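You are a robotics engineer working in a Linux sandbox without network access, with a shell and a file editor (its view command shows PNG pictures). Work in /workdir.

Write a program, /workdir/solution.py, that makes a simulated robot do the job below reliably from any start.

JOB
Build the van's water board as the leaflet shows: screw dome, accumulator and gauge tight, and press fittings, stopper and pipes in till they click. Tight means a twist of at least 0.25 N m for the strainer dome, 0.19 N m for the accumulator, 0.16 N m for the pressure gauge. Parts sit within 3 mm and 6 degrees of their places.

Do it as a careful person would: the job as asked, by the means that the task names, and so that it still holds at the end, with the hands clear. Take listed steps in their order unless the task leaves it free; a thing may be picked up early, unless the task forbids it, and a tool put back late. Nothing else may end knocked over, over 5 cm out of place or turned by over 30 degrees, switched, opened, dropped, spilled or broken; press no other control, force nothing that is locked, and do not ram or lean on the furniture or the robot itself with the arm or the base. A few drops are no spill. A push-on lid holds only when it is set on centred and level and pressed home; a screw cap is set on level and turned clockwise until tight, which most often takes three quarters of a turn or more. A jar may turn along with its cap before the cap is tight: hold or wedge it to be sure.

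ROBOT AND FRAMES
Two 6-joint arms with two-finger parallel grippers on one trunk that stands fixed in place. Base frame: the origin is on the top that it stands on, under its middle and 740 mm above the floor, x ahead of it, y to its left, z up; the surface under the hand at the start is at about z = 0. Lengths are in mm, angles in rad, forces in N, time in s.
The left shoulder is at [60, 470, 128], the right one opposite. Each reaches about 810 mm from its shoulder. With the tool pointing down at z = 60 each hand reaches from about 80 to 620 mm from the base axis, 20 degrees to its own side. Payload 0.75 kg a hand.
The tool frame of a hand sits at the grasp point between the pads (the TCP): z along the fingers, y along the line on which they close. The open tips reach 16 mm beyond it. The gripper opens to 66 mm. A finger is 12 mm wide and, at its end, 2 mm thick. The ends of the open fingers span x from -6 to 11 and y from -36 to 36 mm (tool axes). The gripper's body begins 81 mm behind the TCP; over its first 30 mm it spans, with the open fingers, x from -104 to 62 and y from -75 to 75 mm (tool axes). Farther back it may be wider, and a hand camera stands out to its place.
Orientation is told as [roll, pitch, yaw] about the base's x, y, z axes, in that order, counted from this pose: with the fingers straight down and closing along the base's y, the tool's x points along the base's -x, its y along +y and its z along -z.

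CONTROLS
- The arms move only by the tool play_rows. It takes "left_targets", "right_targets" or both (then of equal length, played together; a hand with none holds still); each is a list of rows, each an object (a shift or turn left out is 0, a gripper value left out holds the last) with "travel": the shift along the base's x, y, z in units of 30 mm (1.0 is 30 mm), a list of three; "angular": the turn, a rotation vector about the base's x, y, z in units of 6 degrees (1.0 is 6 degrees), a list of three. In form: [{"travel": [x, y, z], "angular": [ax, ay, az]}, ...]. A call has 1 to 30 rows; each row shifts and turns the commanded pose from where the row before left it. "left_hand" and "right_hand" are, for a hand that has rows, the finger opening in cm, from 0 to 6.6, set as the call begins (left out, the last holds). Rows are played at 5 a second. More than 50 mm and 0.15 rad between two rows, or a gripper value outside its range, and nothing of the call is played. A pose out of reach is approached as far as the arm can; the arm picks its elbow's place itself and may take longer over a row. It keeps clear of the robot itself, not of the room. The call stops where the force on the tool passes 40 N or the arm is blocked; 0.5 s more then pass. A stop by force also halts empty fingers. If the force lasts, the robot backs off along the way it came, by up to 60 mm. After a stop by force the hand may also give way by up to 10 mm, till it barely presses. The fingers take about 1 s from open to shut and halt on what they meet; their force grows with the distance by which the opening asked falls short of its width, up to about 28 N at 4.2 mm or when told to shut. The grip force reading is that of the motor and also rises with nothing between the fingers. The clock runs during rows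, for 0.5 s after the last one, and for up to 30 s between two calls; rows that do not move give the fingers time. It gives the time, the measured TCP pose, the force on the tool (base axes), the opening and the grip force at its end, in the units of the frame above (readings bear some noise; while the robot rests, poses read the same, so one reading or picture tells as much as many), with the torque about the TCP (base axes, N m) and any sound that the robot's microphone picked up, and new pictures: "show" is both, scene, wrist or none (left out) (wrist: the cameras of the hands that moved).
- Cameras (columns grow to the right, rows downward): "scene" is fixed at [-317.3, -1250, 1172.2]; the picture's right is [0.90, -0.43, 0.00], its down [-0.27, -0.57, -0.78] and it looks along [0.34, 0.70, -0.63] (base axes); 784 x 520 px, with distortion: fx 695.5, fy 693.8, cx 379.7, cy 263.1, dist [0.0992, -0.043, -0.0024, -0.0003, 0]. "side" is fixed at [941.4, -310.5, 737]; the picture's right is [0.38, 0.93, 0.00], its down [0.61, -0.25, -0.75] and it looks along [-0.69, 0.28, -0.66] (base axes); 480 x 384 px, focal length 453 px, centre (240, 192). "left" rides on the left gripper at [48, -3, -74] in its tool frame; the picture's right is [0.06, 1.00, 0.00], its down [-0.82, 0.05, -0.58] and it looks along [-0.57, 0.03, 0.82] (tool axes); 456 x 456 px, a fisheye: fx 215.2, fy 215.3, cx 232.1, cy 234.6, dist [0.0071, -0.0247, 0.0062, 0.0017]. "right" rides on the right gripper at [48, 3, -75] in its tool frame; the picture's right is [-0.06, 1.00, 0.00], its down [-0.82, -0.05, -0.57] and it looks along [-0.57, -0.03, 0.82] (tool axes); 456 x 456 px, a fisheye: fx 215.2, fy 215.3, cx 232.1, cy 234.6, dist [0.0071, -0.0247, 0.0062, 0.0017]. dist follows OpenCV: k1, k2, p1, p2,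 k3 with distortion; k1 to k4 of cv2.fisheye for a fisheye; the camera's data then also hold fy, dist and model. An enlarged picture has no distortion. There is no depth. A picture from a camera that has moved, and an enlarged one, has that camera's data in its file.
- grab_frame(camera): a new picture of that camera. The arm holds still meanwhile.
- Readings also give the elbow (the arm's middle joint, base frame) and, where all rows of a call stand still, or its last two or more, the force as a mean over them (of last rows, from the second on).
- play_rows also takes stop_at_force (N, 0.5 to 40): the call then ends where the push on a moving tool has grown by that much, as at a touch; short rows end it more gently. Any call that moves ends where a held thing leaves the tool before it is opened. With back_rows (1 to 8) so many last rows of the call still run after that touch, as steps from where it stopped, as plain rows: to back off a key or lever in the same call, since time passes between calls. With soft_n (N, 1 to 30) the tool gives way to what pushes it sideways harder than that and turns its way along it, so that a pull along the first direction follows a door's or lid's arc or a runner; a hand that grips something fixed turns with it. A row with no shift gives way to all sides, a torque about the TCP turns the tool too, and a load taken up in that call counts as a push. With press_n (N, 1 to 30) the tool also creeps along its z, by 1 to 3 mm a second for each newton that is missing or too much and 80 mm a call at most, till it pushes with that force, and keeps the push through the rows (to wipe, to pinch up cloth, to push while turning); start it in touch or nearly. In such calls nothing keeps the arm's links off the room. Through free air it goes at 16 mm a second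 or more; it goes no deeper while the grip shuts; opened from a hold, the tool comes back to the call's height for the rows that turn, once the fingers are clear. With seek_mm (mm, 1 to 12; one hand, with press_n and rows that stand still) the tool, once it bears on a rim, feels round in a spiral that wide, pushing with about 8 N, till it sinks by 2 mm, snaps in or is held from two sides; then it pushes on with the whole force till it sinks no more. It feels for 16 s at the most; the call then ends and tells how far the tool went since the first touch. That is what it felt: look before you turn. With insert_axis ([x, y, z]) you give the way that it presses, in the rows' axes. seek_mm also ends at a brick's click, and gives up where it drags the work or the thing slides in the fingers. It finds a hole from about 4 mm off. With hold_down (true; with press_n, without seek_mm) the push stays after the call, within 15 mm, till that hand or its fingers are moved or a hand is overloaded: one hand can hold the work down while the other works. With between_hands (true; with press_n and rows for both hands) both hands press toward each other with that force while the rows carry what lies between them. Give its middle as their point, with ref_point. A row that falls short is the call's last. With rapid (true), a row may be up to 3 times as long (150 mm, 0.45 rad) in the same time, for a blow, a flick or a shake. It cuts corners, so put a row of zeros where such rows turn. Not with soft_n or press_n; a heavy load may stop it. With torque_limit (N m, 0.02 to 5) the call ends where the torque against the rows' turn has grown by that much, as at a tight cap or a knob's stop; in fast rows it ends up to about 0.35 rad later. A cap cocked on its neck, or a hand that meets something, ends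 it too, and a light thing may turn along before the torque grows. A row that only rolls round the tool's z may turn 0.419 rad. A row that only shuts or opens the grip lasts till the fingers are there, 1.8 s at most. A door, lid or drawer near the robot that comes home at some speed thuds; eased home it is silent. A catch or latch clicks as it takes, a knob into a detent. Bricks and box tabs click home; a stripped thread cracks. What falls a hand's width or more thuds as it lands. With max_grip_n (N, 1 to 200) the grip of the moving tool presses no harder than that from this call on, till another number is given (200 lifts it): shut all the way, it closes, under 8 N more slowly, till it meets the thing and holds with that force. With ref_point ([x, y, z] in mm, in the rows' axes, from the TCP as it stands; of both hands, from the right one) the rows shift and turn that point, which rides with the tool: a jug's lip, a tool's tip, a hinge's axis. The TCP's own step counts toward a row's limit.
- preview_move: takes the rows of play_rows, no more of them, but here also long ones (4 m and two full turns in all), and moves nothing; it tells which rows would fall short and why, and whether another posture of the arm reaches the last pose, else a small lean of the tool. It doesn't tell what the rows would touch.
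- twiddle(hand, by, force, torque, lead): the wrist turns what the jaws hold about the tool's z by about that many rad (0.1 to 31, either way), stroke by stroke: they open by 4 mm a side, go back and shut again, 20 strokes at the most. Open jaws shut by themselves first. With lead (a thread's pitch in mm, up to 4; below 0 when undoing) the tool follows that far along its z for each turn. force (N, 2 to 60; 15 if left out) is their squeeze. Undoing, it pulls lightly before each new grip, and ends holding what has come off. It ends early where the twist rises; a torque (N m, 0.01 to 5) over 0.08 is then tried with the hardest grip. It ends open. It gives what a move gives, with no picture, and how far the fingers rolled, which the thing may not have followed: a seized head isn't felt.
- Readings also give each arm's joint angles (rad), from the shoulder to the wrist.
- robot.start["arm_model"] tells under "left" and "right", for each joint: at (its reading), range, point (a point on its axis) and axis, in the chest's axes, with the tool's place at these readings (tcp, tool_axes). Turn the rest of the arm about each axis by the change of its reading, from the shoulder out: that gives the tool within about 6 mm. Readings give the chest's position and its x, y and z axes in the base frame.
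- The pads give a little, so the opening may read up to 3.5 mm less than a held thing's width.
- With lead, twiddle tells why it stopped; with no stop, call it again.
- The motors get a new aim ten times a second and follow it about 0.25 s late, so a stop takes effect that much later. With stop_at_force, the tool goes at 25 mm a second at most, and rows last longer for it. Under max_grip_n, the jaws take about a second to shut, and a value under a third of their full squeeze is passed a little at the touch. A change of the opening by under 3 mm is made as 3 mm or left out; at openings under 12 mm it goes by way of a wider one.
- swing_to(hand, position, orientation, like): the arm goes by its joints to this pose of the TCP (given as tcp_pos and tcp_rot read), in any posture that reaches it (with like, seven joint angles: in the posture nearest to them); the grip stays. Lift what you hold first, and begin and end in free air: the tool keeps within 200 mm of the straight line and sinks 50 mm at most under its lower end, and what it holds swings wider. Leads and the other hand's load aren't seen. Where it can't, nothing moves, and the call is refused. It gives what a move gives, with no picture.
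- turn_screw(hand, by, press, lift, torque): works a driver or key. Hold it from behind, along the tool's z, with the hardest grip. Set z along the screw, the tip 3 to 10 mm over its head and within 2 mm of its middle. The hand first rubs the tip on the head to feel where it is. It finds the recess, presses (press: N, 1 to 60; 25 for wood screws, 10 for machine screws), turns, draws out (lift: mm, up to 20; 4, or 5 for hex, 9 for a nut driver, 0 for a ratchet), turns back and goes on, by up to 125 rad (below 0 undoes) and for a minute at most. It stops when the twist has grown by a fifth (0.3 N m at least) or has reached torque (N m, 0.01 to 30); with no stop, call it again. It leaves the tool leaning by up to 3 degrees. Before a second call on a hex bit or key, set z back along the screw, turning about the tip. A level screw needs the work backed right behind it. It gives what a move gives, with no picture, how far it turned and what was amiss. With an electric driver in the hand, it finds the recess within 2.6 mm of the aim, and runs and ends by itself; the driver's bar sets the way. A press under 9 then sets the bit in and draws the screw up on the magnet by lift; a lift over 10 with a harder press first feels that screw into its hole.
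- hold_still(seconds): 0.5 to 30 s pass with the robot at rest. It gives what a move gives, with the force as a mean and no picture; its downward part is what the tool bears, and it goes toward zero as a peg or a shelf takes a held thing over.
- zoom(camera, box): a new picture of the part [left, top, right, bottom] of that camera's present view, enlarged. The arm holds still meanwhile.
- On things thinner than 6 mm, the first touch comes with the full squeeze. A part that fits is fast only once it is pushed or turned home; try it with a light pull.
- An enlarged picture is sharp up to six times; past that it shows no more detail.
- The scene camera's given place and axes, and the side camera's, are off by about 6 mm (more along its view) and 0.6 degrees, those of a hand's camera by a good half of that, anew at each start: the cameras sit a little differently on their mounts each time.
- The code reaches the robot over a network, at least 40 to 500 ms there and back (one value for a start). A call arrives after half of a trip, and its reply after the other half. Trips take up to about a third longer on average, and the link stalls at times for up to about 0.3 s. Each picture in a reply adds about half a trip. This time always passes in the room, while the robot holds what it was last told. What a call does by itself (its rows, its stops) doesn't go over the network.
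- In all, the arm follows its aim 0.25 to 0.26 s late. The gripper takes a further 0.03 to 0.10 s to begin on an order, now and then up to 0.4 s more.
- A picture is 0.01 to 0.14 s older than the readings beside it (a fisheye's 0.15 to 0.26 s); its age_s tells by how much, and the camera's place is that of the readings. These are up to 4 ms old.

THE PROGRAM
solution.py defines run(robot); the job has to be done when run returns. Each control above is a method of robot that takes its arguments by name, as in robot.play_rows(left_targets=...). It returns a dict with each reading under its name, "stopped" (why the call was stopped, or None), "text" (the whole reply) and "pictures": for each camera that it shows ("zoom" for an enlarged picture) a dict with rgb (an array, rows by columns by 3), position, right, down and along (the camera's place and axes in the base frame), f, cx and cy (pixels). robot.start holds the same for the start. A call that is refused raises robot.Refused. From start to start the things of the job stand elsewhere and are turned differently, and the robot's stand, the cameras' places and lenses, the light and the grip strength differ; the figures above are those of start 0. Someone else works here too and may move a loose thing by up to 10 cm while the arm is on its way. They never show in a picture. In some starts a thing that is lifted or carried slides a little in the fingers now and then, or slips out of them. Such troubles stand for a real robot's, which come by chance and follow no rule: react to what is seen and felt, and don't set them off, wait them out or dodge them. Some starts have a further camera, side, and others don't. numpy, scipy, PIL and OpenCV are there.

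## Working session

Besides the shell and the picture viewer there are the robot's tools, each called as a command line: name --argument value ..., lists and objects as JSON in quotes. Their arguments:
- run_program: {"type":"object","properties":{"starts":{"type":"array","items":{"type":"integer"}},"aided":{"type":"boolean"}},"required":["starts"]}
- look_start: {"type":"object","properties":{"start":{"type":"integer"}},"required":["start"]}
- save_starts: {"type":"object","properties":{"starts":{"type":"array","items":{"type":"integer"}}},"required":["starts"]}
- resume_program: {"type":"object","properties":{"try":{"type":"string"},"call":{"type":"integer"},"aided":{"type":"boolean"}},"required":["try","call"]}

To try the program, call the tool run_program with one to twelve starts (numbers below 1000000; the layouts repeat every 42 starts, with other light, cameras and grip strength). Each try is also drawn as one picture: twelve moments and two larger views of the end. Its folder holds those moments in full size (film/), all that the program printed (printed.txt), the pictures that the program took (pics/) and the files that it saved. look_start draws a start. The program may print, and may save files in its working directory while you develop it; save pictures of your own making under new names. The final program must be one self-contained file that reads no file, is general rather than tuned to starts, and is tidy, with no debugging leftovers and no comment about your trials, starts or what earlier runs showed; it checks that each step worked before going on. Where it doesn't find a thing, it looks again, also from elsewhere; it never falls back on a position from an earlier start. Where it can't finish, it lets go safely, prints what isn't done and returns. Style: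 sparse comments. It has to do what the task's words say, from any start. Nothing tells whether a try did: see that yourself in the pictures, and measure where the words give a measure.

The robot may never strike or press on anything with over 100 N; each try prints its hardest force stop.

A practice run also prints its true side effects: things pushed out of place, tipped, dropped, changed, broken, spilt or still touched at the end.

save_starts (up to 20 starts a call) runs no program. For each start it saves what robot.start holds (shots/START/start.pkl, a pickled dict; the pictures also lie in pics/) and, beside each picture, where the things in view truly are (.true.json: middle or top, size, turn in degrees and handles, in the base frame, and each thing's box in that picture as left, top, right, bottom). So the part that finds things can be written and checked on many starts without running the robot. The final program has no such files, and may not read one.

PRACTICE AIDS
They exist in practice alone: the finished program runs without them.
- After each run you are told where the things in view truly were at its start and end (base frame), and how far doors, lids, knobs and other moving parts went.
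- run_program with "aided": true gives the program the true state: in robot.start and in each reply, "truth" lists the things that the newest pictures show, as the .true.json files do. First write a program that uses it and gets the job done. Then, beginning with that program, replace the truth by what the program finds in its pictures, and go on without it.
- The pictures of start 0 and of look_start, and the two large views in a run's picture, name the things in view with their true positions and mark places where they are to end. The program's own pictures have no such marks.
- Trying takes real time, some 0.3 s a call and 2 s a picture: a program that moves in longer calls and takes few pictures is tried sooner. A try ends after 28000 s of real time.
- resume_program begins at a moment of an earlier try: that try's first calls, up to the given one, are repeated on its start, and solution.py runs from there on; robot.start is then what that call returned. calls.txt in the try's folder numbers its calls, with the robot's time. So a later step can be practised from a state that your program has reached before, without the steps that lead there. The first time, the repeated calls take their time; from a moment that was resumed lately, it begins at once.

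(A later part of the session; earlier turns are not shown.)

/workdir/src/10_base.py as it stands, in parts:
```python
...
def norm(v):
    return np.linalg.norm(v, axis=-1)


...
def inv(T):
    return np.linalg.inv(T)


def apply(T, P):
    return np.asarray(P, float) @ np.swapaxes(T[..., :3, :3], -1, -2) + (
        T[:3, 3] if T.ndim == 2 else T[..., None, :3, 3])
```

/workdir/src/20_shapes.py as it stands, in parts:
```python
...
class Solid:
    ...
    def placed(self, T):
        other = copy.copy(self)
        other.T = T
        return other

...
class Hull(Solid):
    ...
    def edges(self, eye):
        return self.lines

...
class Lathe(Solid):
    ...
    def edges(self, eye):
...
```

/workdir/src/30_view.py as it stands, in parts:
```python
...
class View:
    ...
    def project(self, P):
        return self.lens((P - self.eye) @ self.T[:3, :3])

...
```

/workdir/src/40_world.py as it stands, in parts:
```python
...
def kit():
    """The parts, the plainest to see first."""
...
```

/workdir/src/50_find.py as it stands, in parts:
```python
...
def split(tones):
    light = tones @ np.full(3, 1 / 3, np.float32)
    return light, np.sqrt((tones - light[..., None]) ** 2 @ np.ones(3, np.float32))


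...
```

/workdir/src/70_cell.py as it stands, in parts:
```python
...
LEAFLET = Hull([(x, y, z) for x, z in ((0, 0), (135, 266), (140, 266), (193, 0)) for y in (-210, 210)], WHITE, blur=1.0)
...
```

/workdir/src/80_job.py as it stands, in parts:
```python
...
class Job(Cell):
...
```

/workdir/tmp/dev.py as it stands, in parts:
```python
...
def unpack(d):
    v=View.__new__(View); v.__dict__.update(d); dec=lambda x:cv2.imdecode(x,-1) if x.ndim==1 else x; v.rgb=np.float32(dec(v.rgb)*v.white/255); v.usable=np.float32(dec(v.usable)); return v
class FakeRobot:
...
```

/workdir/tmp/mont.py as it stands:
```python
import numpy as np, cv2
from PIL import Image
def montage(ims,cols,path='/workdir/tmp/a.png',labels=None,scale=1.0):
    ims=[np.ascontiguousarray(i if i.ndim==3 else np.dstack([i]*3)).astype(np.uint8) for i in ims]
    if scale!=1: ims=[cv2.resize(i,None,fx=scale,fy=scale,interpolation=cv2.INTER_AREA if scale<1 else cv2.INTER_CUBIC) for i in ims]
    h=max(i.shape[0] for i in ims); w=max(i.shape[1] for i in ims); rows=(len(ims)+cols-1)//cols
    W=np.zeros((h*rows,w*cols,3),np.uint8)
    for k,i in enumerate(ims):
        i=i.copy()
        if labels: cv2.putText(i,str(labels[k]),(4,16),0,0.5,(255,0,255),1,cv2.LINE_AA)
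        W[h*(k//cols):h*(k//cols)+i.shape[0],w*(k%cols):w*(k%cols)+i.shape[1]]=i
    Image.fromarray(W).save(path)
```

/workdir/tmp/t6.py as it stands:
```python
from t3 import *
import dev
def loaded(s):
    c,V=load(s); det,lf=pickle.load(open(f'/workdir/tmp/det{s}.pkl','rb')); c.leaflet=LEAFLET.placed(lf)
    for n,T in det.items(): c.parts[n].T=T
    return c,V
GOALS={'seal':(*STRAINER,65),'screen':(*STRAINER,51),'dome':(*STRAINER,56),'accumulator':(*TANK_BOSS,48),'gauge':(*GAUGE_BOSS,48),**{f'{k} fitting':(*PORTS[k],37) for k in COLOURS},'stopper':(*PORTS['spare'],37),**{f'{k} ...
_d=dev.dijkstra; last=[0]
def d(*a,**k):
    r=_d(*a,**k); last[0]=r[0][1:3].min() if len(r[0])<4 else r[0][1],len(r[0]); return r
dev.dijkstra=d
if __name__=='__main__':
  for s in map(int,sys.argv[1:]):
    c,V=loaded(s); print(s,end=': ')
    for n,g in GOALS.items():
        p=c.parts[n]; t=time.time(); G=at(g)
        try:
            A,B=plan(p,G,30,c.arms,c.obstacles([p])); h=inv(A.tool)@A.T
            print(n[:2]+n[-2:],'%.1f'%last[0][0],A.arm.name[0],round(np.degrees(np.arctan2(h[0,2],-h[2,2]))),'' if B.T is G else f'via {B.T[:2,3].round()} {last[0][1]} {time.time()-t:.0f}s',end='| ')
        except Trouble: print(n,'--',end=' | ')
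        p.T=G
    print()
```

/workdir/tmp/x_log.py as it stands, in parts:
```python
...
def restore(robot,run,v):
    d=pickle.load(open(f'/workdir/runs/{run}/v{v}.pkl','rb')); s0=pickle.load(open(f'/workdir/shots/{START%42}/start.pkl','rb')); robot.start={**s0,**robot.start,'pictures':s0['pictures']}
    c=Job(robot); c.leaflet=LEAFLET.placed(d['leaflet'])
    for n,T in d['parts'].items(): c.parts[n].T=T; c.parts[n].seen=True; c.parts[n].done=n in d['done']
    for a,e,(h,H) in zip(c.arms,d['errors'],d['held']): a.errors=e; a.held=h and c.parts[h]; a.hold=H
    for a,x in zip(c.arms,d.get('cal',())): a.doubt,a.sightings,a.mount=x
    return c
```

```bash
cd /workdir; sed -n '1168,1330p' runs/022_start7/dbg.txt | sed -E 's/^ +//' | cut -c1-220
```

```text
INSTALL red pipe
PICK red pipe right tilt .30 at 54.0 open 30.0 [380.1 -230.0 9.4] [-.00 .01 1.0]
#847 t1544 l19 [361.2 524.4 339.0] 17.0 F [0 -2 -4]
#848 t1550 r26 [380.4 -229.2 106.8] .58 F [6 5 -1]
look132 r .87 [-.10 .12 -.19]
seen red pipe [380.0 -229.9 49.2] [-.00 -.00 1.0] moved [-.03 -.11 -.20] [41.4 .81 1.6]
#850 t1551 r3 [379.4 -229.7 93.6] .08 F [-1 0 3]
#851 t1553 r6 [380.2 -230.3 63.6] .18 F [0 1 3]
#852 t1555 r5 [380.3 -230.7 63.1] .25 F [0 1 4] w 10.2 33.5
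#853 t1557 r6 tip [380.1 -230.5 40.8] [-.00 -.00] F [0 -1 -4] w 10.2 32.7
HOVER red pipe right tilt .00 at 54.0 open 30.0 [294.0 -36.0 80.5] [.00 .00 1.0]
#854 t1561 r16 tip [292.0 -35.9 118.1] [.00 .00] F [-4 -9 -1] w 10.2 32.5
look133 r .94 [.14 .01 .17]
#857 t1569 l32 [382.8 49.0 204.8] 46.5 F [-9 8 -2]
look134 l .85 [.33 .19 -.44]
hold [133, 134] [5.5 .29 1.4] [13.9 .41 1.7] [-6.5 -.55 -9.1 .09 -3.4 -.03]
#859 t1571 r4 tip [294.9 -35.8 106.1] [-.01 -.00] F [0 2 6] w 10.2 32.7
look135 r .94 [.18 .09 .09]
look136 l .87 [.19 .20 -.73]
hold [135, 136] [7.1 .31 1.5] [10.4 .38 1.5] [2.2 -.99 1.4 .36 3.2 .14]
#862 t1573 r2 tip [293.3 -35.8 104.9] [-.00 -.01] F [3 7 6] w 10.2 33.1
#863 t1574 r2 tip [293.7 -35.3 104.7] [-.00 -.01] F [-1 -2 12] w 10.2 32.7
#864 t1575 r2 tip [294.3 -35.4 104.5] [-.00 -.01] F [-5 -8 14] w 10.2 33.0
#865 t1576 r2 tip [295.4 -35.5 104.3] [-.01 -.01] F [-3 -7 16] w 10.2 33.0
#866 t1578 r8 tip [313.4 -36.4 93.7] [-.03 -.01] F [7 2 19] w 10.2 33.0
#867 t1584 r26 tip [315.9 -38.1 89.7] [-.02 -.00] F [5 0 11] w 10.2 33.1
#868 t1586 r9 tip [318.1 -37.7 87.9] [-.04 -.02] F [13 8 15] w 10.2 32.9
press 14
#869 t1588 r5 tip [324.0 -40.5 67.9] [-.02 .02] F [4 3 10] w 10.2 33.2
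press 22
#870 t1589 r5 tip [322.8 -48.1 37.2] [.01 .08] F [0 -1 15] w 10.2 32.9
press 28
#871 t1591 r5 tip [322.4 -48.6 24.3] [.02 .10] F [-2 -6 34] w 10.0 32.6
press 0
#872 t1592 r5 tip [322.7 -48.5 24.7] [.03 .11] F [-6 -8 11] w 10.0 32.7
#873 t1594 r2 [319.3 -37.8 68.5] 5.6 F [-2 -2 6] w 29.8 .00
#874 t1596 r6 [321.3 -34.0 101.2] 6.9 F [-1 -2 -3]
CHECK red pipe
look137 r .92 [.13 .03 -.12]
look138 l .83 [.04 .18 -.67]
UNSEEN red pipe [-.12 .10 -.24] [-.36 .11 -.92]
SEARCH red pipe
#877 t1600 l15 [363.9 523.7 333.1] 16.7 F [6 0 5]
#878 t1601 r2 [321.9 -34.6 102.6] 6.9 F [-1 -3 -3] w 65.8 .00
#879 t1603 r7 [307.4 -31.1 198.9] 1.1 F [1 0 -4]
look139 r .95 [-.06 .14 .02]
#881 t1609 r25 [388.9 -104.1 178.5] 23.6 F [8 7 3]
look140 r .91 [.24 .11 -.05]
#883 t1612 r10 [299.3 -108.5 156.0] 24.4 F [5 7 0]
look141 r .88 [.19 .27 .27]
seen red pipe [321.3 -39.6 66.8] [-.35 .16 .92] moved [-2.6 4.4 2.4] [20.7 .58 1.3]
PICK red pipe right tilt 5.9 at 59.6 open 24.0 [335.2 -45.9 29.8] [-.35 .16 .92]
#885 t1616 r2 [298.3 -109.2 155.9] 24.2 F [2 2 -1] w 24.5 .10
#886 t1620 r16 [314.8 -31.2 132.2] 5.7 F [-5 -9 -2]
look142 r .92 [.26 .13 .10]
seen red pipe [317.7 -39.2 66.7] [-.34 .14 .93] moved [-3.6 .43 -.09] [13.5 .50 1.9]
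#888 t1622 r3 [313.0 -33.4 117.4] 5.2 F [6 11 1]
#889 t1624 r6 [312.6 -35.4 87.3] 5.0 F [0 2 3]
#890 t1625 r2 [312.8 -37.4 85.9] 5.3 F [5 9 0]
#891 t1626 r5 [313.6 -37.9 86.2] 5.3 F [4 7 0] w 10.2 32.7
#892 t1628 r6 tip [331.0 -45.5 59.6] [-.34 .14] F [1 2 -3] w 10.2 32.8
HOVER red pipe right tilt 20.0 at 59.6 open 30.0 [294.0 -36.0 80.5] [.00 .00 1.0]
#893 t1634 r25 tip [293.7 -36.8 118.0] [-.00 -.01] F [0 0 3] w 10.2 33.1
look143 r .88 [.41 -.04 .11]
#895 t1638 l14 [342.7 76.0 206.3] 46.7 F [-5 6 -1]
look144 l .94 [-.10 -.16 .15]
hold [143, 144] [14.6 .49 1.8] [16.6 .53 1.8] [3.7 .56 -1.4 -.38 2.6 .11]
#897 t1639 r3 tip [292.8 -36.4 104.2] [.00 .00] F [2 0 2] w 10.2 33.4
look145 r .86 [.11 .04 .02]
look146 l .95 [.09 .02 -.07]
hold [145, 146] [22.1 .58 1.8] [21.5 .59 1.8] [3.0 -.33 2.2 .31 1.4 -.14]
#900 t1641 r2 tip [293.4 -36.0 100.1] [-.00 -.00] F [3 8 1] w 10.2 33.4
#901 t1643 r6 tip [293.8 -36.2 94.5] [-.00 .00] F [-2 -1 11] w 10.2 32.8
#902 t1646 r10 tip [294.2 -36.0 94.4] [-.00 .00] F [-3 -2 8] w 10.2 33.1
#903 t1649 r16 tip [294.8 -35.9 94.2] [.00 .00] F [-3 -6 5] w 10.2 32.8
#904 t1654 r22 tip [295.1 -36.4 94.2] [.00 .00] F [-5 -7 3] w 10.2 33.2
#905 t1655 r3 tip [294.4 -35.6 107.7] [.00 .00] F [0 0 -4] w 10.2 33.1
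HOVER red pipe right tilt 20.0 at 59.6 open 30.0 [294.0 -36.0 80.5] [.00 .00 1.0]
#906 t1656 r2 tip [294.2 -36.3 118.8] [.00 .00] F [1 1 -3] w 10.2 32.6
look147 r .88 [.01 .00 -.05]
#908 t1658 l2 [343.6 77.1 203.5] 46.8 F [-2 0 2]
look148 l .95 [.08 -.01 .06]
hold [147, 148] [13.0 .53 1.3] [12.7 .53 1.4] [2.9 .34 -2.3 -.23 4.2 .12]
#910 t1660 r3 tip [294.7 -36.1 102.4] [.00 -.00] F [3 8 1] w 10.2 33.5
look149 r .86 [-.05 -.05 -.03]
look150 l .95 [.05 .02 -.06]
hold [149, 150] [22.7 .62 1.7] [19.2 .56 1.8] [-.31 -.00 .01 .03 .50 -.02]
#913 t1661 r2 tip [295.1 -36.1 100.2] [-.00 -.00] F [1 -1 3] w 10.2 32.7
#914 t1662 r2 tip [294.0 -36.4 99.9] [-.00 .00] F [2 1 2] w 10.2 32.3
#915 t1664 r6 tip [294.7 -35.6 95.8] [-.01 .00] F [-2 -1 13] w 10.5 32.7
#916 t1667 r11 tip [294.8 -35.8 95.9] [-.01 -.00] F [-4 -7 7] w 10.2 33.2
#917 t1671 r17 tip [294.6 -36.2 95.9] [-.00 -.01] F [-4 -6 7] w 10.2 33.1
#918 t1676 r24 tip [294.1 -36.3 94.7] [-.00 .00] F [-6 -8 6] w 10.2 33.0
#919 t1678 r3 tip [295.2 -36.6 107.5] [-.00 -.00] F [0 1 -4] w 10.2 32.9
HOVER red pipe right tilt 20.0 at 59.6 open 30.0 [294.0 -36.0 80.5] [.00 .00 1.0]
#920 t1678 r2 tip [294.1 -36.9 118.8] [-.00 .00] F [0 0 -4] w 10.2 33.1
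look151 r .87 [.10 -.03 .06]
#922 t1680 l2 [343.4 77.3 202.6] 47.0 F [1 0 -3]
look152 l .96 [-.02 -.01 .00]
hold [151, 152] [14.0 .64 1.1] [13.5 .59 1.2] [1.6 -.08 -1.0 -.04 2.1 .03]
#924 t1682 r3 tip [293.0 -36.0 103.2] [.00 .00] F [1 1 3] w 10.2 33.3
look153 r .89 [-.01 .01 .04]
look154 l .95 [-.00 -.00 -.01]
hold [153, 154] [16.7 .57 1.5] [18.6 .60 1.5] [.02 .03 -.30 .03 .39 -.03]
#927 t1683 r2 tip [293.9 -36.3 98.0] [.00 .00] F [2 3 2] w 10.2 33.0
#928 t1684 r2 tip [293.5 -36.9 97.9] [-.00 .01] F [2 2 -1] w 10.2 33.2
#929 t1685 r2 tip [294.1 -34.5 100.8] [-.00 -.00] F [-1 1 -4] w 10.2 33.2
#930 t1686 r2 tip [294.9 -35.6 100.6] [-.00 -.00] F [1 2 1] w 10.2 33.2
#931 t1688 r6 tip [296.7 -35.2 96.2] [-.02 -.00] F [-1 2 14] w 10.5 32.8
#932 t1691 r11 tip [296.4 -35.9 96.2] [-.01 .00] F [-3 -8 7] w 10.2 32.7
#933 t1695 r17 tip [295.1 -36.4 95.8] [-.00 -.00] F [-4 -8 6] w 10.2 32.8
#934 t1700 r23 tip [294.9 -36.2 95.5] [-.00 .00] F [-4 -7 6] w 10.2 32.8
#935 t1701 r3 tip [293.4 -34.5 106.3] [.00 -.00] F [1 2 -4] w 10.2 33.1
!! red pipe: it does not go in
#936 t1703 r5 tip [291.9 -33.8 137.8] [.00 -.00] F [0 1 -4] w 10.2 32.7
SET_DOWN red pipe right tilt 5.9 at 58.5 open 24.0 [331.1 -44.9 29.5] [-.34 .14 .93]
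#937 t1708 r22 tip [331.9 -45.8 63.4] [-.34 .14] F [-6 -9 -3] w 10.2 33.0
look155 r .94 [.25 .36 -.03]
hold [155] [3.5 .36 .56] [8.5 .33 1.5] [.17 -.22 -35.3 .15 16.7 -.09]
#939 t1711 r8 tip [335.4 -41.3 76.8] [-.41 .08] F [1 2 3] w 10.0 32.9 stopped in row 8 (right hand): the force on the tool passed its limit at 40 N (the readings are from after the stop); the commanded pose is now the me
#940 t1712 r6 tip [332.4 -39.2 71.1] [-.44 .03] F [-11 -18 32] w 10.0 33.1
#941 t1714 r2 [310.6 -37.2 96.4] 21.7 F [-3 -1 -6] w 15.8 10.5 stopped in row 1 (right hand): the force on the tool passed its limit at 53 N (the readings are from after the stop); the commanded pose is now the measured 
SEARCH red pipe
#942 t1717 l14 [362.8 523.2 332.9] 16.4 F [6 0 4]
#943 t1719 r2 [317.1 -49.4 99.5] 22.1 F [-7 -12 0] w 63.2 .10
#944 t1720 r5 [336.7 -32.9 216.9] 1.6 F [1 1 -4]
look156 r .90 [-.32 -.20 -.01]
#946 t1723 r11 [352.3 -120.3 179.8] 24.2 F [7 6 2]
look157 r .72 [-.17 -.07 -.01]
#948 t1727 r16 [324.9 -29.1 173.4] 1.2 F [-6 -9 -4]
look158 r .79 [-.28 .08 -.03]
UNSEEN red pipe [6.3 .36 .99] [6.0 .35 .98]
#950 t1732 r15 [364.4 -474.9 327.7] 9.4 F [6 1 5]
#951 t1736 l14 [321.9 89.8 212.7] 14.5 F [-5 6 -2]
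look159 l .83 [-.38 .04 .01]
#953 t1739 l10 [175.7 140.6 196.4] .26 F [4 -7 1]
look160 l .81 [-.06 -.08 -.06]
#955 t1741 l7 [245.9 300.6 190.1] 14.3 F [4 -5 1]
look161 l .58 [-.48 .05 .09]
#957 t1745 l18 [494.3 254.6 230.8] 11.6 F [-10 5 -4]
look162 l .81 [-.05 -.20 -.01]
#959 t1750 l19 [469.6 454.2 208.5] .15 F [10 -2 2]
look163 l .85 [-.43 -.18 .05]
#961 t1753 l12 [300.4 428.7 190.1] 5.6 F [6 -1 2]
look164 l .62 [-.56 .00 -.07]
#963 t1755 l6 [359.3 522.6 336.4] 16.5 F [1 -1 -1]
#964 t1759 r18 [273.4 -422.3 191.5] 5.6 F [5 -1 2]
look165 r .68 [-.49 .09 -.18]
#966 t1762 r12 [448.8 -422.5 210.1] .13 F [-6 0 -3]
look166 r .79 [-.24 .01 .06]
#968 t1767 r19 [492.6 -266.8 230.4] 11.4 F [-8 -4 -4]
look167 r .64 [-.27 .05 .02]
#970 t1772 r19 [220.3 -299.2 190.0] 14.0 F [5 3 1]
look168 r .75 [-.15 -.11 .02]
#972 t1774 r8 [202.1 -145.4 199.9] .14 F [-2 -6 -2]
look169 r .90 [.00 -.12 .03]
#974 t1777 r11 [326.8 -76.4 209.7] 14.4 F [-3 -6 -2]
look170 r .74 [-.17 -.02 -.01]
seen red pipe [363.1 -26.7 42.8] [-.97 .01 -.26] [43.8 .76 1.8] [18.7 .55 1.5]
!! red pipe: no grasp has room
SEARCH red pipe
#976 t1786 r4 [367.7 -83.1 195.4] 12.6 F [-5 -7 -2]
look171 r .81 [-.08 -.04 .01]
```

```bash
cd /workdir; cat tmp/dev.py; cat tmp/t12.py
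```

```text
import os; os.environ['OMP_NUM_THREADS']='1'; os.environ['OPENBLAS_NUM_THREADS']='1'
import sys,pickle,time,glob; sys.path[:0]=['/workdir/tmp']
for _f in sorted(glob.glob('/workdir/src/[0-9]*.py')): exec(compile(open(_f).read(),_f,'exec'))
from mont import montage
cv2.setNumThreads(1)
np.set_printoptions(linewidth=200,suppress=True,precision=2)
def unpack(d):
    v=View.__new__(View); v.__dict__.update(d); dec=lambda x:cv2.imdecode(x,-1) if x.ndim==1 else x; v.rgb=np.float32(dec(v.rgb)*v.white/255); v.usable=np.float32(dec(v.usable)); return v
class FakeRobot:
    class Refused(Exception): pass
    def __init__(s,n): s.start=pickle.load(open(f'/workdir/shots/{n}/start.pkl','rb'))
def outline(view,solids,scene=None,scale=1,mask=True,im=None):
    if im is None:
        im=np.clip(view.rgb+(1-view.usable[...,None])*[0,30,0]*mask,0,255).astype(np.uint8)
        im=cv2.resize(im,None,fx=scale,fy=scale,interpolation=cv2.INTER_CUBIC)
    if not solids: return im
    e=Edges(view,solids,scene or SCENERY+solids,2,spacing=3,contrast=10)
    for (u,v),er,w in zip(view.project(e.points),e.error(),e.weight):
        c=(255,0,0) if w<=0 else (0,255,0) if abs(er)<.8 else (255,0,255)
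        cv2.circle(im,(int(((u+.5)*scale-.5)*16),int(((v+.5)*scale-.5)*16)),10,c,-1,cv2.LINE_AA,4)
    return im
from t6 import *
def crops(V,P,n=2,size=75):
    out=[]
    def good(v):
        uv=v.project(P); return (sample(v.usable,uv[None])[0]>.9)/norm(P-v.eye)
    for v in sorted(V,key=lambda v:-good(v))[:n]:
        uv=v.project(P); h=size*v.focal[0]/norm(P-v.eye)
        M=np.array([[150/h,0,150-uv[0]*150/h],[0,150/h,150-uv[1]*150/h]])
        out.append(np.clip(cv2.warpAffine(v.rgb,M,(300,300),flags=cv2.INTER_CUBIC),0,255))
    return out
if __name__=='__main__':
    ims=[]
    for s,n in ((11,'green fitting'),(16,'blue fitting'),(39,'red fitting'),(8,'seal')):
        c,V=loaded(s); p=c.parts[n]; print(s,n,p.centre,p.axis); ims+=crops(V,p.centre)
    montage(ims,4)
```

```bash
cd /workdir; cat src/30_view.py src/40_world.py src/50_find.py
```

```text
# ---------------------------------------------------------------- pictures

PIXEL_ORIGIN = 0.5
FISHEYE_RIM = 1.085
EDGE_WORTH = 0.1
RANDOM = np.random.default_rng(0)


class View:
    """A picture with its lens and the camera's pose T (columns: right, down, along, position)."""

    def __init__(self, picture):
        self.rgb = np.asarray(picture["rgb"], np.float32)
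        self.white = np.full(3, 255.0)
        self.focal = np.array([picture["f"], picture.get("fy", picture["f"])], float)
        self.centre = np.array([picture["cx"], picture["cy"]], float) - PIXEL_ORIGIN
        self.dist = picture.get("dist")
        self.fisheye = picture.get("model") == "fisheye"
        axes = np.array([picture["right"], picture["down"], picture["along"]], float).T
        self.T = pose(Rotation.from_matrix(axes).as_matrix(), picture["position"])
        self.usable = np.ones(self.rgb.shape[:2], np.float32)
        if self.fisheye:
            rows, columns = np.indices(self.usable.shape)
            self.usable *= np.hypot(columns - self.centre[0], rows - self.centre[1]) < FISHEYE_RIM * self.focal[0]

    @property
    def eye(self):
        return self.T[:3, 3]

    def bend(self, t):
        k = self.dist
        return 1 + t * t * (k[0] + t * t * (k[1] + t * t * (k[2] + t * t * k[3])))

    def distort(self, ab):
        if self.dist is None:
            return ab
        k1, k2, p1, p2, k3 = self.dist
        a, b = ab[..., 0], ab[..., 1]
        rr = a * a + b * b
        scale = 1 + rr * (k1 + rr * (k2 + rr * k3))
        return np.stack([a * scale + 2 * p1 * a * b + p2 * (rr + 2 * a * a),
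                         b * scale + p1 * (rr + 2 * b * b) + 2 * p2 * a * b], -1)

    def lens(self, P):
        """Pixels of points given in the camera's frame."""
        if self.fisheye:
            r = np.hypot(P[..., :1], P[..., 1:2]) + 1e-9
            t = np.minimum(np.arctan2(r, P[..., 2:]), 1.5)
            return self.centre + self.focal * P[..., :2] * (t * self.bend(t) / r)
        ab = P[..., :2] / np.maximum(P[..., 2:], 1e-3)
        return self.centre + self.focal * self.distort(ab if self.dist is None else np.clip(ab, -1.3, 1.3))

    def project(self, P):
        return self.lens((P - self.eye) @ self.T[:3, :3])

    def rays(self, uv):
        seen = (np.asarray(uv, float) - self.centre) / self.focal
        if self.fisheye:
            t = r = norm(seen)[..., None] + 1e-9
            for _ in range(6):
                t = r / self.bend(np.minimum(t, 1.3))
            local = np.concatenate([seen / r * np.sin(t), np.cos(t)], -1)
        else:
            ab = seen
            for _ in range(8):
                ab = ab + seen - self.distort(ab)
            local = unit(np.concatenate([ab, np.ones_like(ab[..., :1])], -1))
        return local @ self.T[:3, :3].T

    def render(self, solids, step):
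        """Images of the solids' depth, colour and index, cast at every step-th pixel."""
        height, width = self.usable.shape
        rows, columns = (np.arange(n // step) * step + (step - 1) / 2 for n in (height, width))
        depth, colour, owner = cast(solids, self.eye, self.rays(grid(rows, columns)[:, ::-1]))
        image = np.c_[np.minimum(depth, 1e4), owner, colour].reshape(len(rows), -1, 5).astype(np.float32)
        sharp = cv2.resize(image[..., :2], (width, height), interpolation=cv2.INTER_NEAREST)
        return sharp[..., 0], cv2.resize(image[..., 2:], (width, height)), sharp[..., 1].astype(int)

    def hide(self, solids):
        self.usable = self.usable * cv2.erode(np.float32(self.render(solids, 3)[0] >= 1e4), np.ones((7, 7)))

    def probes(self, scene, step):
        """Pixels that should show the kit board or its margin, with their points and colours."""
        uv = grid(*(np.arange(3, n, step) for n in self.usable.shape[::-1]))
        uv = uv[sample(self.usable, uv) > 0.99]
        rays = self.rays(uv)
        depth, colour, _ = cast(scene, self.eye, rays)
        points = self.eye + rays * np.minimum(depth, 1e4)[:, None]
        near = BOARD.distance(points) < 55
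        return uv[near], points[near], colour[near]

    def balance(self, scene):
        uv, _, colour = self.probes(scene, 9)
        if len(uv) > 20:
            gain = np.median(colour / (sample(self.rgb, uv) + 1), 0).astype(np.float32)
            self.rgb, self.white = self.rgb * gain, self.white * gain


def sample(image, uv, how=cv2.INTER_LINEAR):
    flat = np.asarray(uv, np.float32).reshape(-1, 2)
    padded = np.zeros((len(flat) // 1024 + 1, 1024, 2), np.float32)
    padded.reshape(-1, 2)[:len(flat)] = flat
    values = cv2.remap(image, padded, None, how).reshape((-1,) + image.shape[2:])
    return values[:len(flat)].reshape(np.shape(uv)[:-1] + image.shape[2:])


class Edges:
    """Points on the edges of some solids that a view should show, and where its picture has them."""

    def __init__(self, view, solids, scene, search, spacing=3.0, contrast=22.0):
        self.view = view
        points, steps, owner = [], [], []
        for k, solid in enumerate(solids):
            p, step = solid.edges(apply(inv(solid.T), view.eye))
            points.append(apply(solid.T, p))
            steps.append(step @ solid.T[:3, :3].T)
            owner.append(np.full(len(p), k))
        points, steps, owner = map(np.concatenate, (points, steps, owner))
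        uv = view.project(points)
        along = view.project(points + steps) - uv
        run = np.cumsum(np.minimum(norm(along), spacing)) // spacing
        keep = np.flatnonzero((np.diff(run, prepend=0) > 0) & (sample(view.usable, uv) > 0.99))
        points, owner, uv, along = points[keep], owner[keep], uv[keep], unit(along[keep])
        normal = along[:, ::-1] * [1, -1]

        sides = uv[:, None] + normal[:, None] * np.array([-1.6, -0.06, 0.06, 1.6])[:, None]
        depth, colour, _ = cast(scene, view.eye, view.rays(sides.reshape(-1, 2)))
        depth, colour = depth.reshape(-1, 4), np.minimum(colour, view.white).reshape(-1, 4, 3)
        step = colour[:, 2] - colour[:, 1]
        clutter = norm(colour[:, 1] - colour[:, 0]) + norm(colour[:, 3] - colour[:, 2])
        distance = norm(points - view.eye)
        good = (depth[:, 1:3].max(1) > distance - 0.5) & (depth.min(1) > 0.8 * distance - 5)
        good &= (norm(step) > contrast) & (clutter < 0.6 * norm(step)) & np.isfinite(depth).all(1)
        self.points, self.owner, self.normal = points[good], owner[good], normal[good]
        blur = np.array([s.blur for s in solids])[self.owner] * view.focal[0] / distance[good]
        self.sigma = np.hypot(0.3, blur)
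        self.match(uv[good], along[good], colour[good, 0], colour[good, 3], search)

    def match(self, uv, along, before, after, search):
        offsets = np.arange(-search - 2, search + 2.1, 0.5)
        line = uv[:, None] + self.normal[:, None] * offsets[:, None]
        profile = sum(sample(self.view.rgb, line + k * along[:, None], cv2.INTER_CUBIC) for k in (-1, 0, 1)) / 3
        usable = sample(self.view.usable, line) > 0.99
        step = after - before
        size = norm(step)[:, None]
        level = np.einsum("nsc,nc->ns", profile, unit(step))
        slope = level[:, 5:-3] - level[:, 3:-5] + 0.5 * (level[:, 6:-2] - level[:, 2:-6])
        wrong = norm(profile[:, :-8] - before[:, None]) ** 2 + norm(profile[:, 8:] - after[:, None]) ** 2
        score = np.minimum(slope / size, 0.6) / (1 + wrong / (60 + 0.3 * size) ** 2)
        score *= (usable[:, :-8] & usable[:, 8:]) * (1 - 0.3 * (offsets[4:-4] / search) ** 2)
        peak = (slope[:, 1:-1] >= slope[:, :-2]) & (slope[:, 1:-1] > slope[:, 2:]) & (slope[:, 1:-1] > 8)
        score = np.where(peak, score[:, 1:-1], 0)
        rows, best = np.arange(len(uv)), score.argmax(1)
        a, b, c = (slope[rows, best + k] for k in range(3))
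        shift = offsets[5:-5][best] + 0.25 * np.clip((a - c) / np.minimum(a - 2 * b + c, -1e-6), -1, 1)
        self.seen = uv + self.normal * shift[:, None]
        self.weight = np.clip(score[rows, best] * 4 - 0.15, 0, 1)

    def error(self, points=None):
        uv = self.view.project(self.points if points is None else points)
        return np.sum((uv - self.seen) * self.normal, -1)

    def gradient(self, points, pivot):
        """Change of the error as the points shift and turn about the pivot."""
        by_shift = ((self.error(points + 0.01 * np.eye(3)[:, None]) - self.error(points)) / 0.01).T
        return np.c_[by_shift, np.cross(points - pivot, by_shift)]

    def trust(self, error, scale):
        return self.weight / self.sigma ** 2 / (1 + (error / np.hypot(scale, self.sigma)) ** 2) ** 2


def climb(score, mean, spread, rounds, batch):
    """Maximises a score over parameter vectors by the cross-entropy method; spread is a covariance."""
    for _ in range(rounds):
        tries = RANDOM.multivariate_normal(mean, spread, batch, check_valid="ignore")
        tries[0] = mean
        best = tries[np.argsort(-score(tries))[:batch // 7]]
        spread = 0.7 * (best - mean).T @ (best - mean) / len(best) + 0.15 * spread
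        mean = best.mean(0)
    return mean


def align_camera(view, scene, spread):
    """Brings view.T near the truth by matching colours."""
    def features(rgb):
        log = np.log(rgb + 10.0)
        light = log.mean(-1)
        return np.stack([light * 1.2, (log[..., 0] - log[..., 2]) * 2, (log[..., 1] - light) * 3], -1).astype(np.float32)

    def agreement(nudges):
        seen = sample(image, view.lens(apply(inv(nudged(view.T, nudges)), points)))
        valid, error = seen[..., 3] > 0.99, seen[..., :3] - features(colour)
        error -= ((error * valid[..., None]).sum(1) / (valid.sum(1)[:, None] + 1))[:, None]
        return (valid / (1 + (error ** 2).sum(-1) / 0.09)).sum(1) / (valid.sum(1) + 0.1 * len(points))

    _, points, colour = view.probes(scene, 7)
    image = np.dstack([features(cv2.GaussianBlur(view.rgb, (0, 0), 2)), view.usable])
    if len(points) > 50:
        view.T = nudged(view.T, climb(agreement, np.zeros(6), spread, 10, 200))


def locate_camera(view, solids, scene, prior, searches):
    """Fits view.T to the solids' edges. Gives the share of edges found and the fit's information matrix."""
    first = view.T
    for search in searches:
        edges = Edges(view, solids, scene, search, spacing=4.0)
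        if len(edges.points) < 30:
            return 0.0, np.zeros((6, 6))
        for scale in np.geomspace(search * 0.7, max(search * 0.15, 0.6), 6):
            error, J = edges.error(), -edges.gradient(edges.points, view.eye)
            weighted = J.T * edges.trust(error, scale) * EDGE_WORTH
            step = np.linalg.solve(weighted @ J + prior, -weighted @ error - prior @ gap(view.T, first))
            view.T = nudged(view.T, step)
    found = (np.abs(edges.error()) < 0.6 + edges.sigma) & (edges.weight > 0)
    return found.mean(), weighted @ J


# ---------------------------------------------------------------- the kit

BENCH, MAT, WOOD, GREY = (165, 163, 162), (105, 120, 140), (205, 158, 110), (150, 149, 150)
WHITE, BLACK, DARK, STEM, MESH = (236, 231, 225), (66, 65, 65), (33, 33, 34), (129, 130, 134), (165, 165, 167)
BLUE, GREEN, RED, ORANGE, YELLOW = (66, 97, 173), (68, 135, 86), (200, 61, 61), (220, 123, 70), (238, 208, 80)
BRASS, DULL_BRASS, LABEL, GLASS, GLASS_WALL = (205, 160, 62), (135, 101, 43), (88, 116, 187), (182, 208, 219), (135, 154, 163)

MAT_TOP, RACK_TOP, PLATE_TOP, PORT_TOP = 9.0, 29.0, 27.0, 55.0
COLOURS = {"blue": BLUE, "green": GREEN, "red": RED}
PORTS = {"blue": (294, 108), "green": (294, 36), "red": (294, -36), "spare": (294, -108)}
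STRAINER, TANK_BOSS, GAUGE_BOSS = (382, 108), (382, 0), (382, -105)


def drilled(xs, ys, zs, colour, holes, depth, wall):
    """A box and the linings of the chamfered holes in its top."""
    linings = [Lathe([(r + 1, 0), (r, -1, colour), (r, -depth, wall), (0, -depth, lit(wall, 0))], at([x, y, zs[1]]))
               for x, y, r in holes]
    return [Box(xs, ys, zs, colour, holes=[(x, y, r + 1) for x, y, r in holes])], linings


def boss(place, outer, inner):
    return Lathe([(outer, PLATE_TOP), (outer, PORT_TOP, (250, 175, 40)), (inner + 1, PORT_TOP, BRASS),
                  (inner, PORT_TOP - 1, BRASS), (inner, PORT_TOP - 14, (160, 95, 15)),
                  (0, PORT_TOP - 14, (110, 70, 10))], at([*place, 0]), blur=0.3)


TABLE = Box((-75, 725), (-600, 600), (-200, 0), BENCH)
BOARD = Box((190, 470), (-430, 430), (0, MAT_TOP - 0.02), (160, 125, 95))
DRILLED, LININGS = (sum(column, []) for column in zip(
    drilled((387, 433), (225, 380), (MAT_TOP, RACK_TOP), WHITE, [(410, 250, 10.7), (410, 355, 7.1)], 19, STEM),
    drilled((250, 280), (-413, -197), (MAT_TOP, RACK_TOP), WHITE, [(265, -215 - 60 * k, 6.5) for k in range(4)], 19,
            STEM),
    drilled((365, 395), (-390, -210), (MAT_TOP, RACK_TOP), WHITE, [(380, -230 - 70 * k, 6.5) for k in range(3)], 19,
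            STEM),
    drilled((278, 310), (-135, 135), (PLATE_TOP, PORT_TOP), GREY, [(*p, 6.3) for p in PORTS.values()], 16, BLACK)))
PAINT = [Box((190, 470), (-430, 430), (MAT_TOP - 0.02, MAT_TOP), MAT, blur=0.3)] + [
    Box((267.3, 271.8), (y - 21.2, y + 21.2), (PLATE_TOP, PLATE_TOP + 0.02), COLOURS.get(name, BLACK), blur=0.2)
    for name, (_, y) in PORTS.items()]
MANIFOLD = [
    Box((250.8, 429.3), (-159.7, 159.7), (MAT_TOP, PLATE_TOP), WOOD, blur=0.8),
    boss(TANK_BOSS, 17.9, 10.4),
    boss(GAUGE_BOSS, 12.9, 6.9),
    Lathe([(27.9, PLATE_TOP), (27.9, 48.8, BLACK), (20.2, 48.8, BLACK), (20.2, 61, BLACK),
           (15.5, 61, (75, 73, 73)), (15.5, 51, DARK), (0, 51, BLACK)], at([*STRAINER, 0]), blur=0.2),
    Lathe([(0, -138), (6, -138, WHITE), (6, 160, WHITE), (0, 160, WHITE)], at([382, 0, 38.2], Y), blur=0.5),
    Lathe([(6, 305), (6, 370, WHITE)], at([0, -150, 38.2], X), blur=0.5)]
RAILS = [Box((x - 2.9, x + 2.9), (220, 280), (MAT_TOP, 17), WHITE, blur=0.5) for x in (309, 341)]
STOPS = [Box(340 + sx * np.array(xs), sy * np.array(ys), (MAT_TOP, 19), BLACK)
         for sx in (1, -1) for sy in (1, -1) for xs, ys in (((91, 99), (137, 169)), ((67, 99), (161, 169)))]
WALL = Box((735, 900), (-900, 900), (0, 450), BENCH)

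GROUND = [TABLE, BOARD] + DRILLED + MANIFOLD + RAILS + STOPS
SCENERY = GROUND + LININGS + PAINT
LANDMARKS = DRILLED + LININGS + PAINT + MANIFOLD + RAILS


class Part(Lathe):
    """A part of the kit, with its origin at the end that goes in. Its pose T is None until it is found.
    rests: the tilts at which it can lie; key: a colour that shows on it in any of them."""

    def __init__(self, name, profile, key, rests, opacity=1.0):
        super().__init__(profile)
        self.name, self.key, self.rests, self.opacity = name, key, np.radians(rests), opacity
        self.kind = name.split()[-1]
        self.seen = self.fast = self.done = False
        self.key_heights = {0.8 * min(self.radius, self.length), self.radius, min(self.length, 60), min(self.length, 79)}
        skin = self.skin(self.reach / 6)
        outer = self.distance(skin[0] + skin[1] * 100) > 95
        self.coat = [values[outer] for values in skin]
        self.shell = self.skin(self.reach / 7, rims=True)[0]


def painted(*runs):
    """A profile from runs of a colour followed by the points that bear it."""
    return [(r, z, colour) for colour, *points in runs for r, z in points]


def fitting(name):
    return Part(f"{name} fitting", painted(
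        (STEM, (0, 0), (4.8, 0), (6, 1.2), (6, 18)),
        (COLOURS[name], (11.9, 18), (11.9, 31.5), (10.8, 36.8), (11.9, 42), (11.9, 56), (9.4, 56)),
        (STEM, (9.4, 60), (7.3, 60), (6.3, 59)), (DARK, (6.3, 42), (0, 42))), COLOURS[name], (90, 90, 90, 0, 180))


def pipe(name):
    return Part(f"{name} pipe", painted(
        (COLOURS[name], (0, 0), (4.8, 0), (5.9, 1.2), (5.9, 68)),
        (YELLOW, (7.5, 68), (7.5, 79), (6.5, 80), (0, 80))), YELLOW, (0, 0, 90))


def kit():
    """The parts, the plainest to see first."""
    return [
        Part("accumulator", painted(
            (DULL_BRASS, (0, 0), (8.6, 0), (9.7, 1), (9.7, 12.4), (14.2, 12.4), (14.2, 20.5)),
            (WHITE, (19.7, 20.5), (24.1, 23), (28, 29.4), (28, 53.2)), (LABEL, (28, 82.8)),
            (WHITE, (28, 99.2), (25, 110), (16.1, 117), (4, 119.7)), (BLACK, (4, 129), (0, 129))), LABEL, (0, 92, 92, 103)),
        Part("seal", painted((ORANGE, (21.8, 0), (27, 0), (27, 4), (21.8, 4), (21.8, 0))), ORANGE, (0, 0, 45, 85)),
        Part("screen", painted(
            (YELLOW, (0, 0), (14, 0), (15, 1), (15, 6), (14.3, 6)), (MESH, (14.3, 38)),
            (YELLOW, (15, 38), (15, 43), (14, 44), (0, 44))), YELLOW, (0, 90)),
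        *map(fitting, COLOURS), *map(pipe, COLOURS),
        Part("gauge", painted(
            (DULL_BRASS, (0, 0), (5.2, 0), (6.2, 1), (6.2, 12), (9.8, 12), (9.8, 24.2)),
            (BLACK, (19.5, 24.2), (21, 25.7), (21, 44.5), (18.8, 46)), (WHITE, (0, 46))), BLACK, (0, 58, 90, 180)),
        Part("stopper", painted((BLACK, (0, 0), (4.7, 0), (5.9, 1.2), (5.9, 18), (11, 18), (11, 34.8), (9.8, 36), (0, 36))),
             BLACK, (90, 90, 180, 0)),
        Part("dome", painted(
            (GLASS, (0, 47), (22, 47)), (GLASS_WALL, (22, 0), (26, 0), (26, 45.5)), ((160, 175, 182), (22, 49.3)),
            (GLASS, (0, 49.3))), GLASS, (0, 0, 17, 17, 90, 180), opacity=0.5)]


# ---------------------------------------------------------------- finding things

def survey_heights():
    eye = np.array([330, 0, 2e4])
    rays = unit(grid(np.arange(0, 720, 2), np.arange(-600, 600, 2), [0]) - eye)
    heights = eye[2] + rays[:, 2] * np.minimum(cast(GROUND, eye, rays)[0], -eye[2] / rays[:, 2])
    return cv2.erode(np.float32(heights).reshape(360, 600), np.ones((3, 3)))


HEIGHTS = survey_heights()


def ground(P):
    return sample(HEIGHTS, (P[..., 1::-1] + [600, 0]) / 2, cv2.INTER_NEAREST)


def posed(part, middle, heading, tilt):
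    R = spin(2, heading) @ spin(1, tilt)
    return pose(R, middle - R @ part.middle)


def dropped(part, T):
    shell = apply(T, part.shell)
    return shifted(T, Z * (ground(shell) - shell[..., 2]).max(-1)[..., None])


def tone(rgb):
    return np.log(np.asarray(rgb, np.float32) + 25)


def split(tones):
    light = tones @ np.full(3, 1 / 3, np.float32)
    return light, np.sqrt((tones - light[..., None]) ** 2 @ np.ones(3, np.float32))


class Evidence:
    """A view compared with the known scene: what is odd in it may be explained by a further thing.
    Veils are solids whose looks are not known."""

    def __init__(self, view, scene, veils):
        self.view = view
        depth, colour, owner = view.render(scene + veils, 2)
        valid = view.usable * cv2.erode(np.float32((owner >= 0) & (owner < len(scene))), np.ones((5, 5)))
        seen = tone(cv2.GaussianBlur(view.rgb, (0, 0), 0.8))
        difference = seen - tone(np.minimum(colour, view.white))
        light, hue = split(difference)
        weight = (valid * np.exp(-(hue / 0.08) ** 2 - (light / 0.25) ** 2))[..., None]
        sums = cv2.GaussianBlur(cv2.resize(np.dstack([weight * difference, weight]), None, fx=0.125, fy=0.125,
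                                           interpolation=cv2.INTER_AREA), (0, 0), 6)
        lighting = cv2.resize(sums[..., :3] / (sums[..., 3:] + 0.02), valid.shape[::-1])
        difference -= lighting
        for k in np.flatnonzero(np.bincount(owner[valid > 0]) > 1500):
            difference[owner == k] -= np.median(difference[(owner == k) & (valid > 0)][::5], 0).clip(-0.2, 0.2)
        light, hue = split(difference)
        odd = np.log1p((light / np.where(light > 0, 0.09, 0.25)) ** 2 + (hue / (0.05 + 0.1 * split(tone(colour))[1])) ** 2)
        odd = cv2.morphologyEx(np.float32(np.minimum(odd, 3)), cv2.MORPH_OPEN, np.ones((3, 3)))
        self.seen = np.dstack([seen - lighting, odd])
        self.behind = np.dstack([colour, depth * valid])

    def support(self, points, colours, opacity=1.0):
        """How much better these colours fit the picture at these points than the backdrop does, and where they show."""
        uv = self.view.project(points)
        seen, behind = sample(self.seen, uv), sample(self.behind, uv, cv2.INTER_NEAREST)
        shown = behind[..., 3] > norm(points - self.view.eye) - 3
        model = tone(np.minimum(behind[..., :3] + opacity * (colours - behind[..., :3]), self.view.white))
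        light, hue = split(seen[..., :3] - model)
        wrong = np.log1p((light / 0.3 / opacity) ** 2 + (hue / (0.08 + 0.3 * split(model)[1]) / opacity) ** 2)
        return shown * (seen[..., 3] - 0.5 - np.minimum(wrong, 3) * (0.3 + 0.7 * seen[..., 3] / 3)), shown

    def weigh(self, thing, poses):
        """The support for a thing at each of these poses and the area that shows of it, in pixels."""
        points, normals, colours, areas = thing.coat
        points, normals = apply(poses, points), normals @ np.swapaxes(poses[:, :3, :3], 1, 2)
        sight = self.view.eye - points
        which, spot = np.nonzero(np.einsum("nki,nki->nk", sight, normals) > 0)
        points, normals, sight = points[which, spot], normals[which, spot], sight[which, spot]
        pixels = areas[spot] * (sight * normals).sum(1) * self.view.focal[0] ** 2 / np.maximum(norm(sight), 50) ** 3
        return np.array([np.bincount(which, pixels * value, len(poses))
                         for value in self.support(points, lit(colours[spot], normals[:, 2]), thing.opacity)])


def weigh(thing, poses, evidence):
    return sum((e.weigh(thing, poses) for e in evidence), np.zeros((2, len(poses))))


def likely_places(part, evidence, count):
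    """Places where the part's key colour shows in the views."""
    xs, ys = np.arange(20, 700, 5), np.arange(-590, 590, 5)
    floor = grid(xs, ys, [0])
    floor[:, 2] = np.minimum(ground(floor), RACK_TOP)
    heat = -np.inf
    for height in part.key_heights:
        support, shown = np.sum([e.support(floor + Z * height, lit(part.key, 0.7), part.opacity) for e in evidence], 0)
        level = np.float32(support / (shown + 1)).reshape(len(xs), -1)
        heat = np.maximum(heat, cv2.GaussianBlur(np.maximum(level, 0), (0, 0), part.radius / 8).ravel())
    places = []
    while len(places) < count and heat.max() > 0.02:
        places.append(floor[heat.argmax()])
        heat[norm(floor - places[-1]) < 1.5 * part.radius + 15] = 0
    return places


def search_near(part, place, evidence, spread):
    """A few poses near a place at which the part explains the views best."""
    def from_numbers(v):
        return posed(part, v[..., :3], v[..., 3], v[..., 4])

    def score(v):
        poses = from_numbers(v)
        sunk = dropped(part, poses)[:, 2, 3] - poses[:, 2, 3]
        support = weigh(part, poses, evidence)[0]
        return support - np.abs(support) * (sunk / 15) ** 2

    probe = dropped(part, posed(part, place, np.zeros(1), np.ones(1)))
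    evidence = sorted(evidence, key=lambda e: -e.weigh(part, probe)[1, 0])[:4]
    n = 500
    tries = np.c_[place + RANDOM.normal(0, spread, (n, 3)), RANDOM.uniform(0, 2 * np.pi, n), RANDOM.choice(part.rests, n)]
    tries[:, :3] = apply(dropped(part, from_numbers(tries)), part.middle[None])[:, 0]
    tries = tries[np.argsort(-score(tries))]
    found = []
    for _ in range(4):
        found.append(from_numbers(climb(score, tries[0], np.diag([4, 4, 2, 0.25, 0.1]) ** 2, 6, 70)))
        if np.divide(*weigh(part, found[0][None], evidence)[:, 0] + [0, 1]) < 0.1:
            return []
        axes = from_numbers(tries)[:, :3, 2]
        tries = tries[np.argsort(angle(axes, axes[0]) < 1.0, kind="stable")]
    return found


def refine(thing, views, scene, spread, searches=(4, 2, 2)):
    """Fits thing.T to its edges in the views; spread is the covariance of its present pose.
    Gives the share of edges found."""
    first, prior, bias = thing.T, inv(spread), looseness(thing, 0.3, 0.008)
    for search in searches:
        start = thing.T
        edges = [Edges(view, [thing], scene + [thing], search, spacing=2.0, contrast=22 * thing.opacity) for view in views]
        for scale in np.geomspace(search * 0.7, max(search * 0.15, 0.8), 5):
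            curvature, slope, found = prior, prior @ gap(thing.T, first), []
            for e in edges:
                points = apply(thing.T @ inv(start), e.points)
                error, J = e.error(points), e.gradient(points, thing.T[:3, 3])
                weighted = J.T * e.trust(error, scale) * EDGE_WORTH
                weighted = inv(np.eye(6) + weighted @ J @ bias) @ weighted
                curvature, slope = curvature + weighted @ J, slope + weighted @ error
                leeway = 0.5 + e.sigma + 0.3 * e.view.focal[0] / norm(points - e.view.eye)
                found += list((np.abs(error) < leeway) & (e.weight > 0))
            thing.T = nudged(thing.T, -np.linalg.solve(curvature, slope))
    return sum(found) / (len(found) + 5)


def looseness(thing, shift, turn, pivot=None):
    """The covariance of a thing's pose if it may shift, and turn about a pivot, by these amounts."""
    lever = np.eye(6)
    lever[:3, 3:] = np.cross(np.eye(3), thing.T[:3, 3] - (thing.centre if pivot is None else pivot)).T
    return lever @ np.diag(np.r_[np.ones(3) * shift, np.ones(3) * turn] ** 2) @ lever.T
```

```bash
cd /workdir; cat > tmp/t16.py <<'E'
from dev import *
def load(run,v): return pickle.load(open(f'/workdir/runs/{run}/v{v}.pkl','rb'))
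def crop(v,P,size=60,solids=None,scene=None,px=380):
    uv=v.project(P); h=size*v.focal[0]/norm(P-v.eye); k=px/2/h
    M=np.array([[k,0,px/2-uv[0]*k],[0,k,px/2-uv[1]*k]])
    im=np.ascontiguousarray(np.clip(cv2.warpAffine(v.rgb+(1-v.usable[...,None])*[0,25,0],M,(px,px),flags=cv2.INTER_CUBIC),0,255).astype(np.uint8))
    for s in solids or []:
        p,_=s.edges(apply(inv(s.T),v.eye))
        for u in v.project(apply(s.T,p)): cv2.circle(im,tuple(np.int32((M@np.r_[u,1])*16)),8,(0,255,255),-1,cv2.LINE_AA,4)
    return im
def cell(run,v):
    d=load(run,v); n=int(run.split('start')[1]); c=Job(FakeRobot(n%42)); c.state.update(d['state'])
    c.leaflet=LEAFLET.placed(d['leaflet']) if d['leaflet'] is not None else None
    for k,T in d['parts'].items(): c.parts[k].T=T; c.parts[k].seen=T is not None; c.parts[k].done=k in d['done']
    for a,e,(h,H) in zip(c.arms,d['errors'],d['held']): a.errors=e; a.held=h and c.parts[h]; a.hold=H
    for a,x in zip(c.arms,d.get('cal',())): a.doubt,a.sightings,a.mount=x
    return c
if __name__=='__main__':
    run,name=sys.argv[1:3]; ims=[]; size=float(os.environ.get('S',60))
    for v in map(int,sys.argv[3:]):
        d=load(run,v); p=[p for p in kit() if p.name==name][0]; p.T=d['parts'][name]
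        ims.append(crop(unpack(d['view']),p.centre,size,[p]))
    montage(ims,4)
E
cd tmp; python t16.py 022_start7 "red pipe" 133 134 135 136 145 146 153 154
```

```text
(no output)
```

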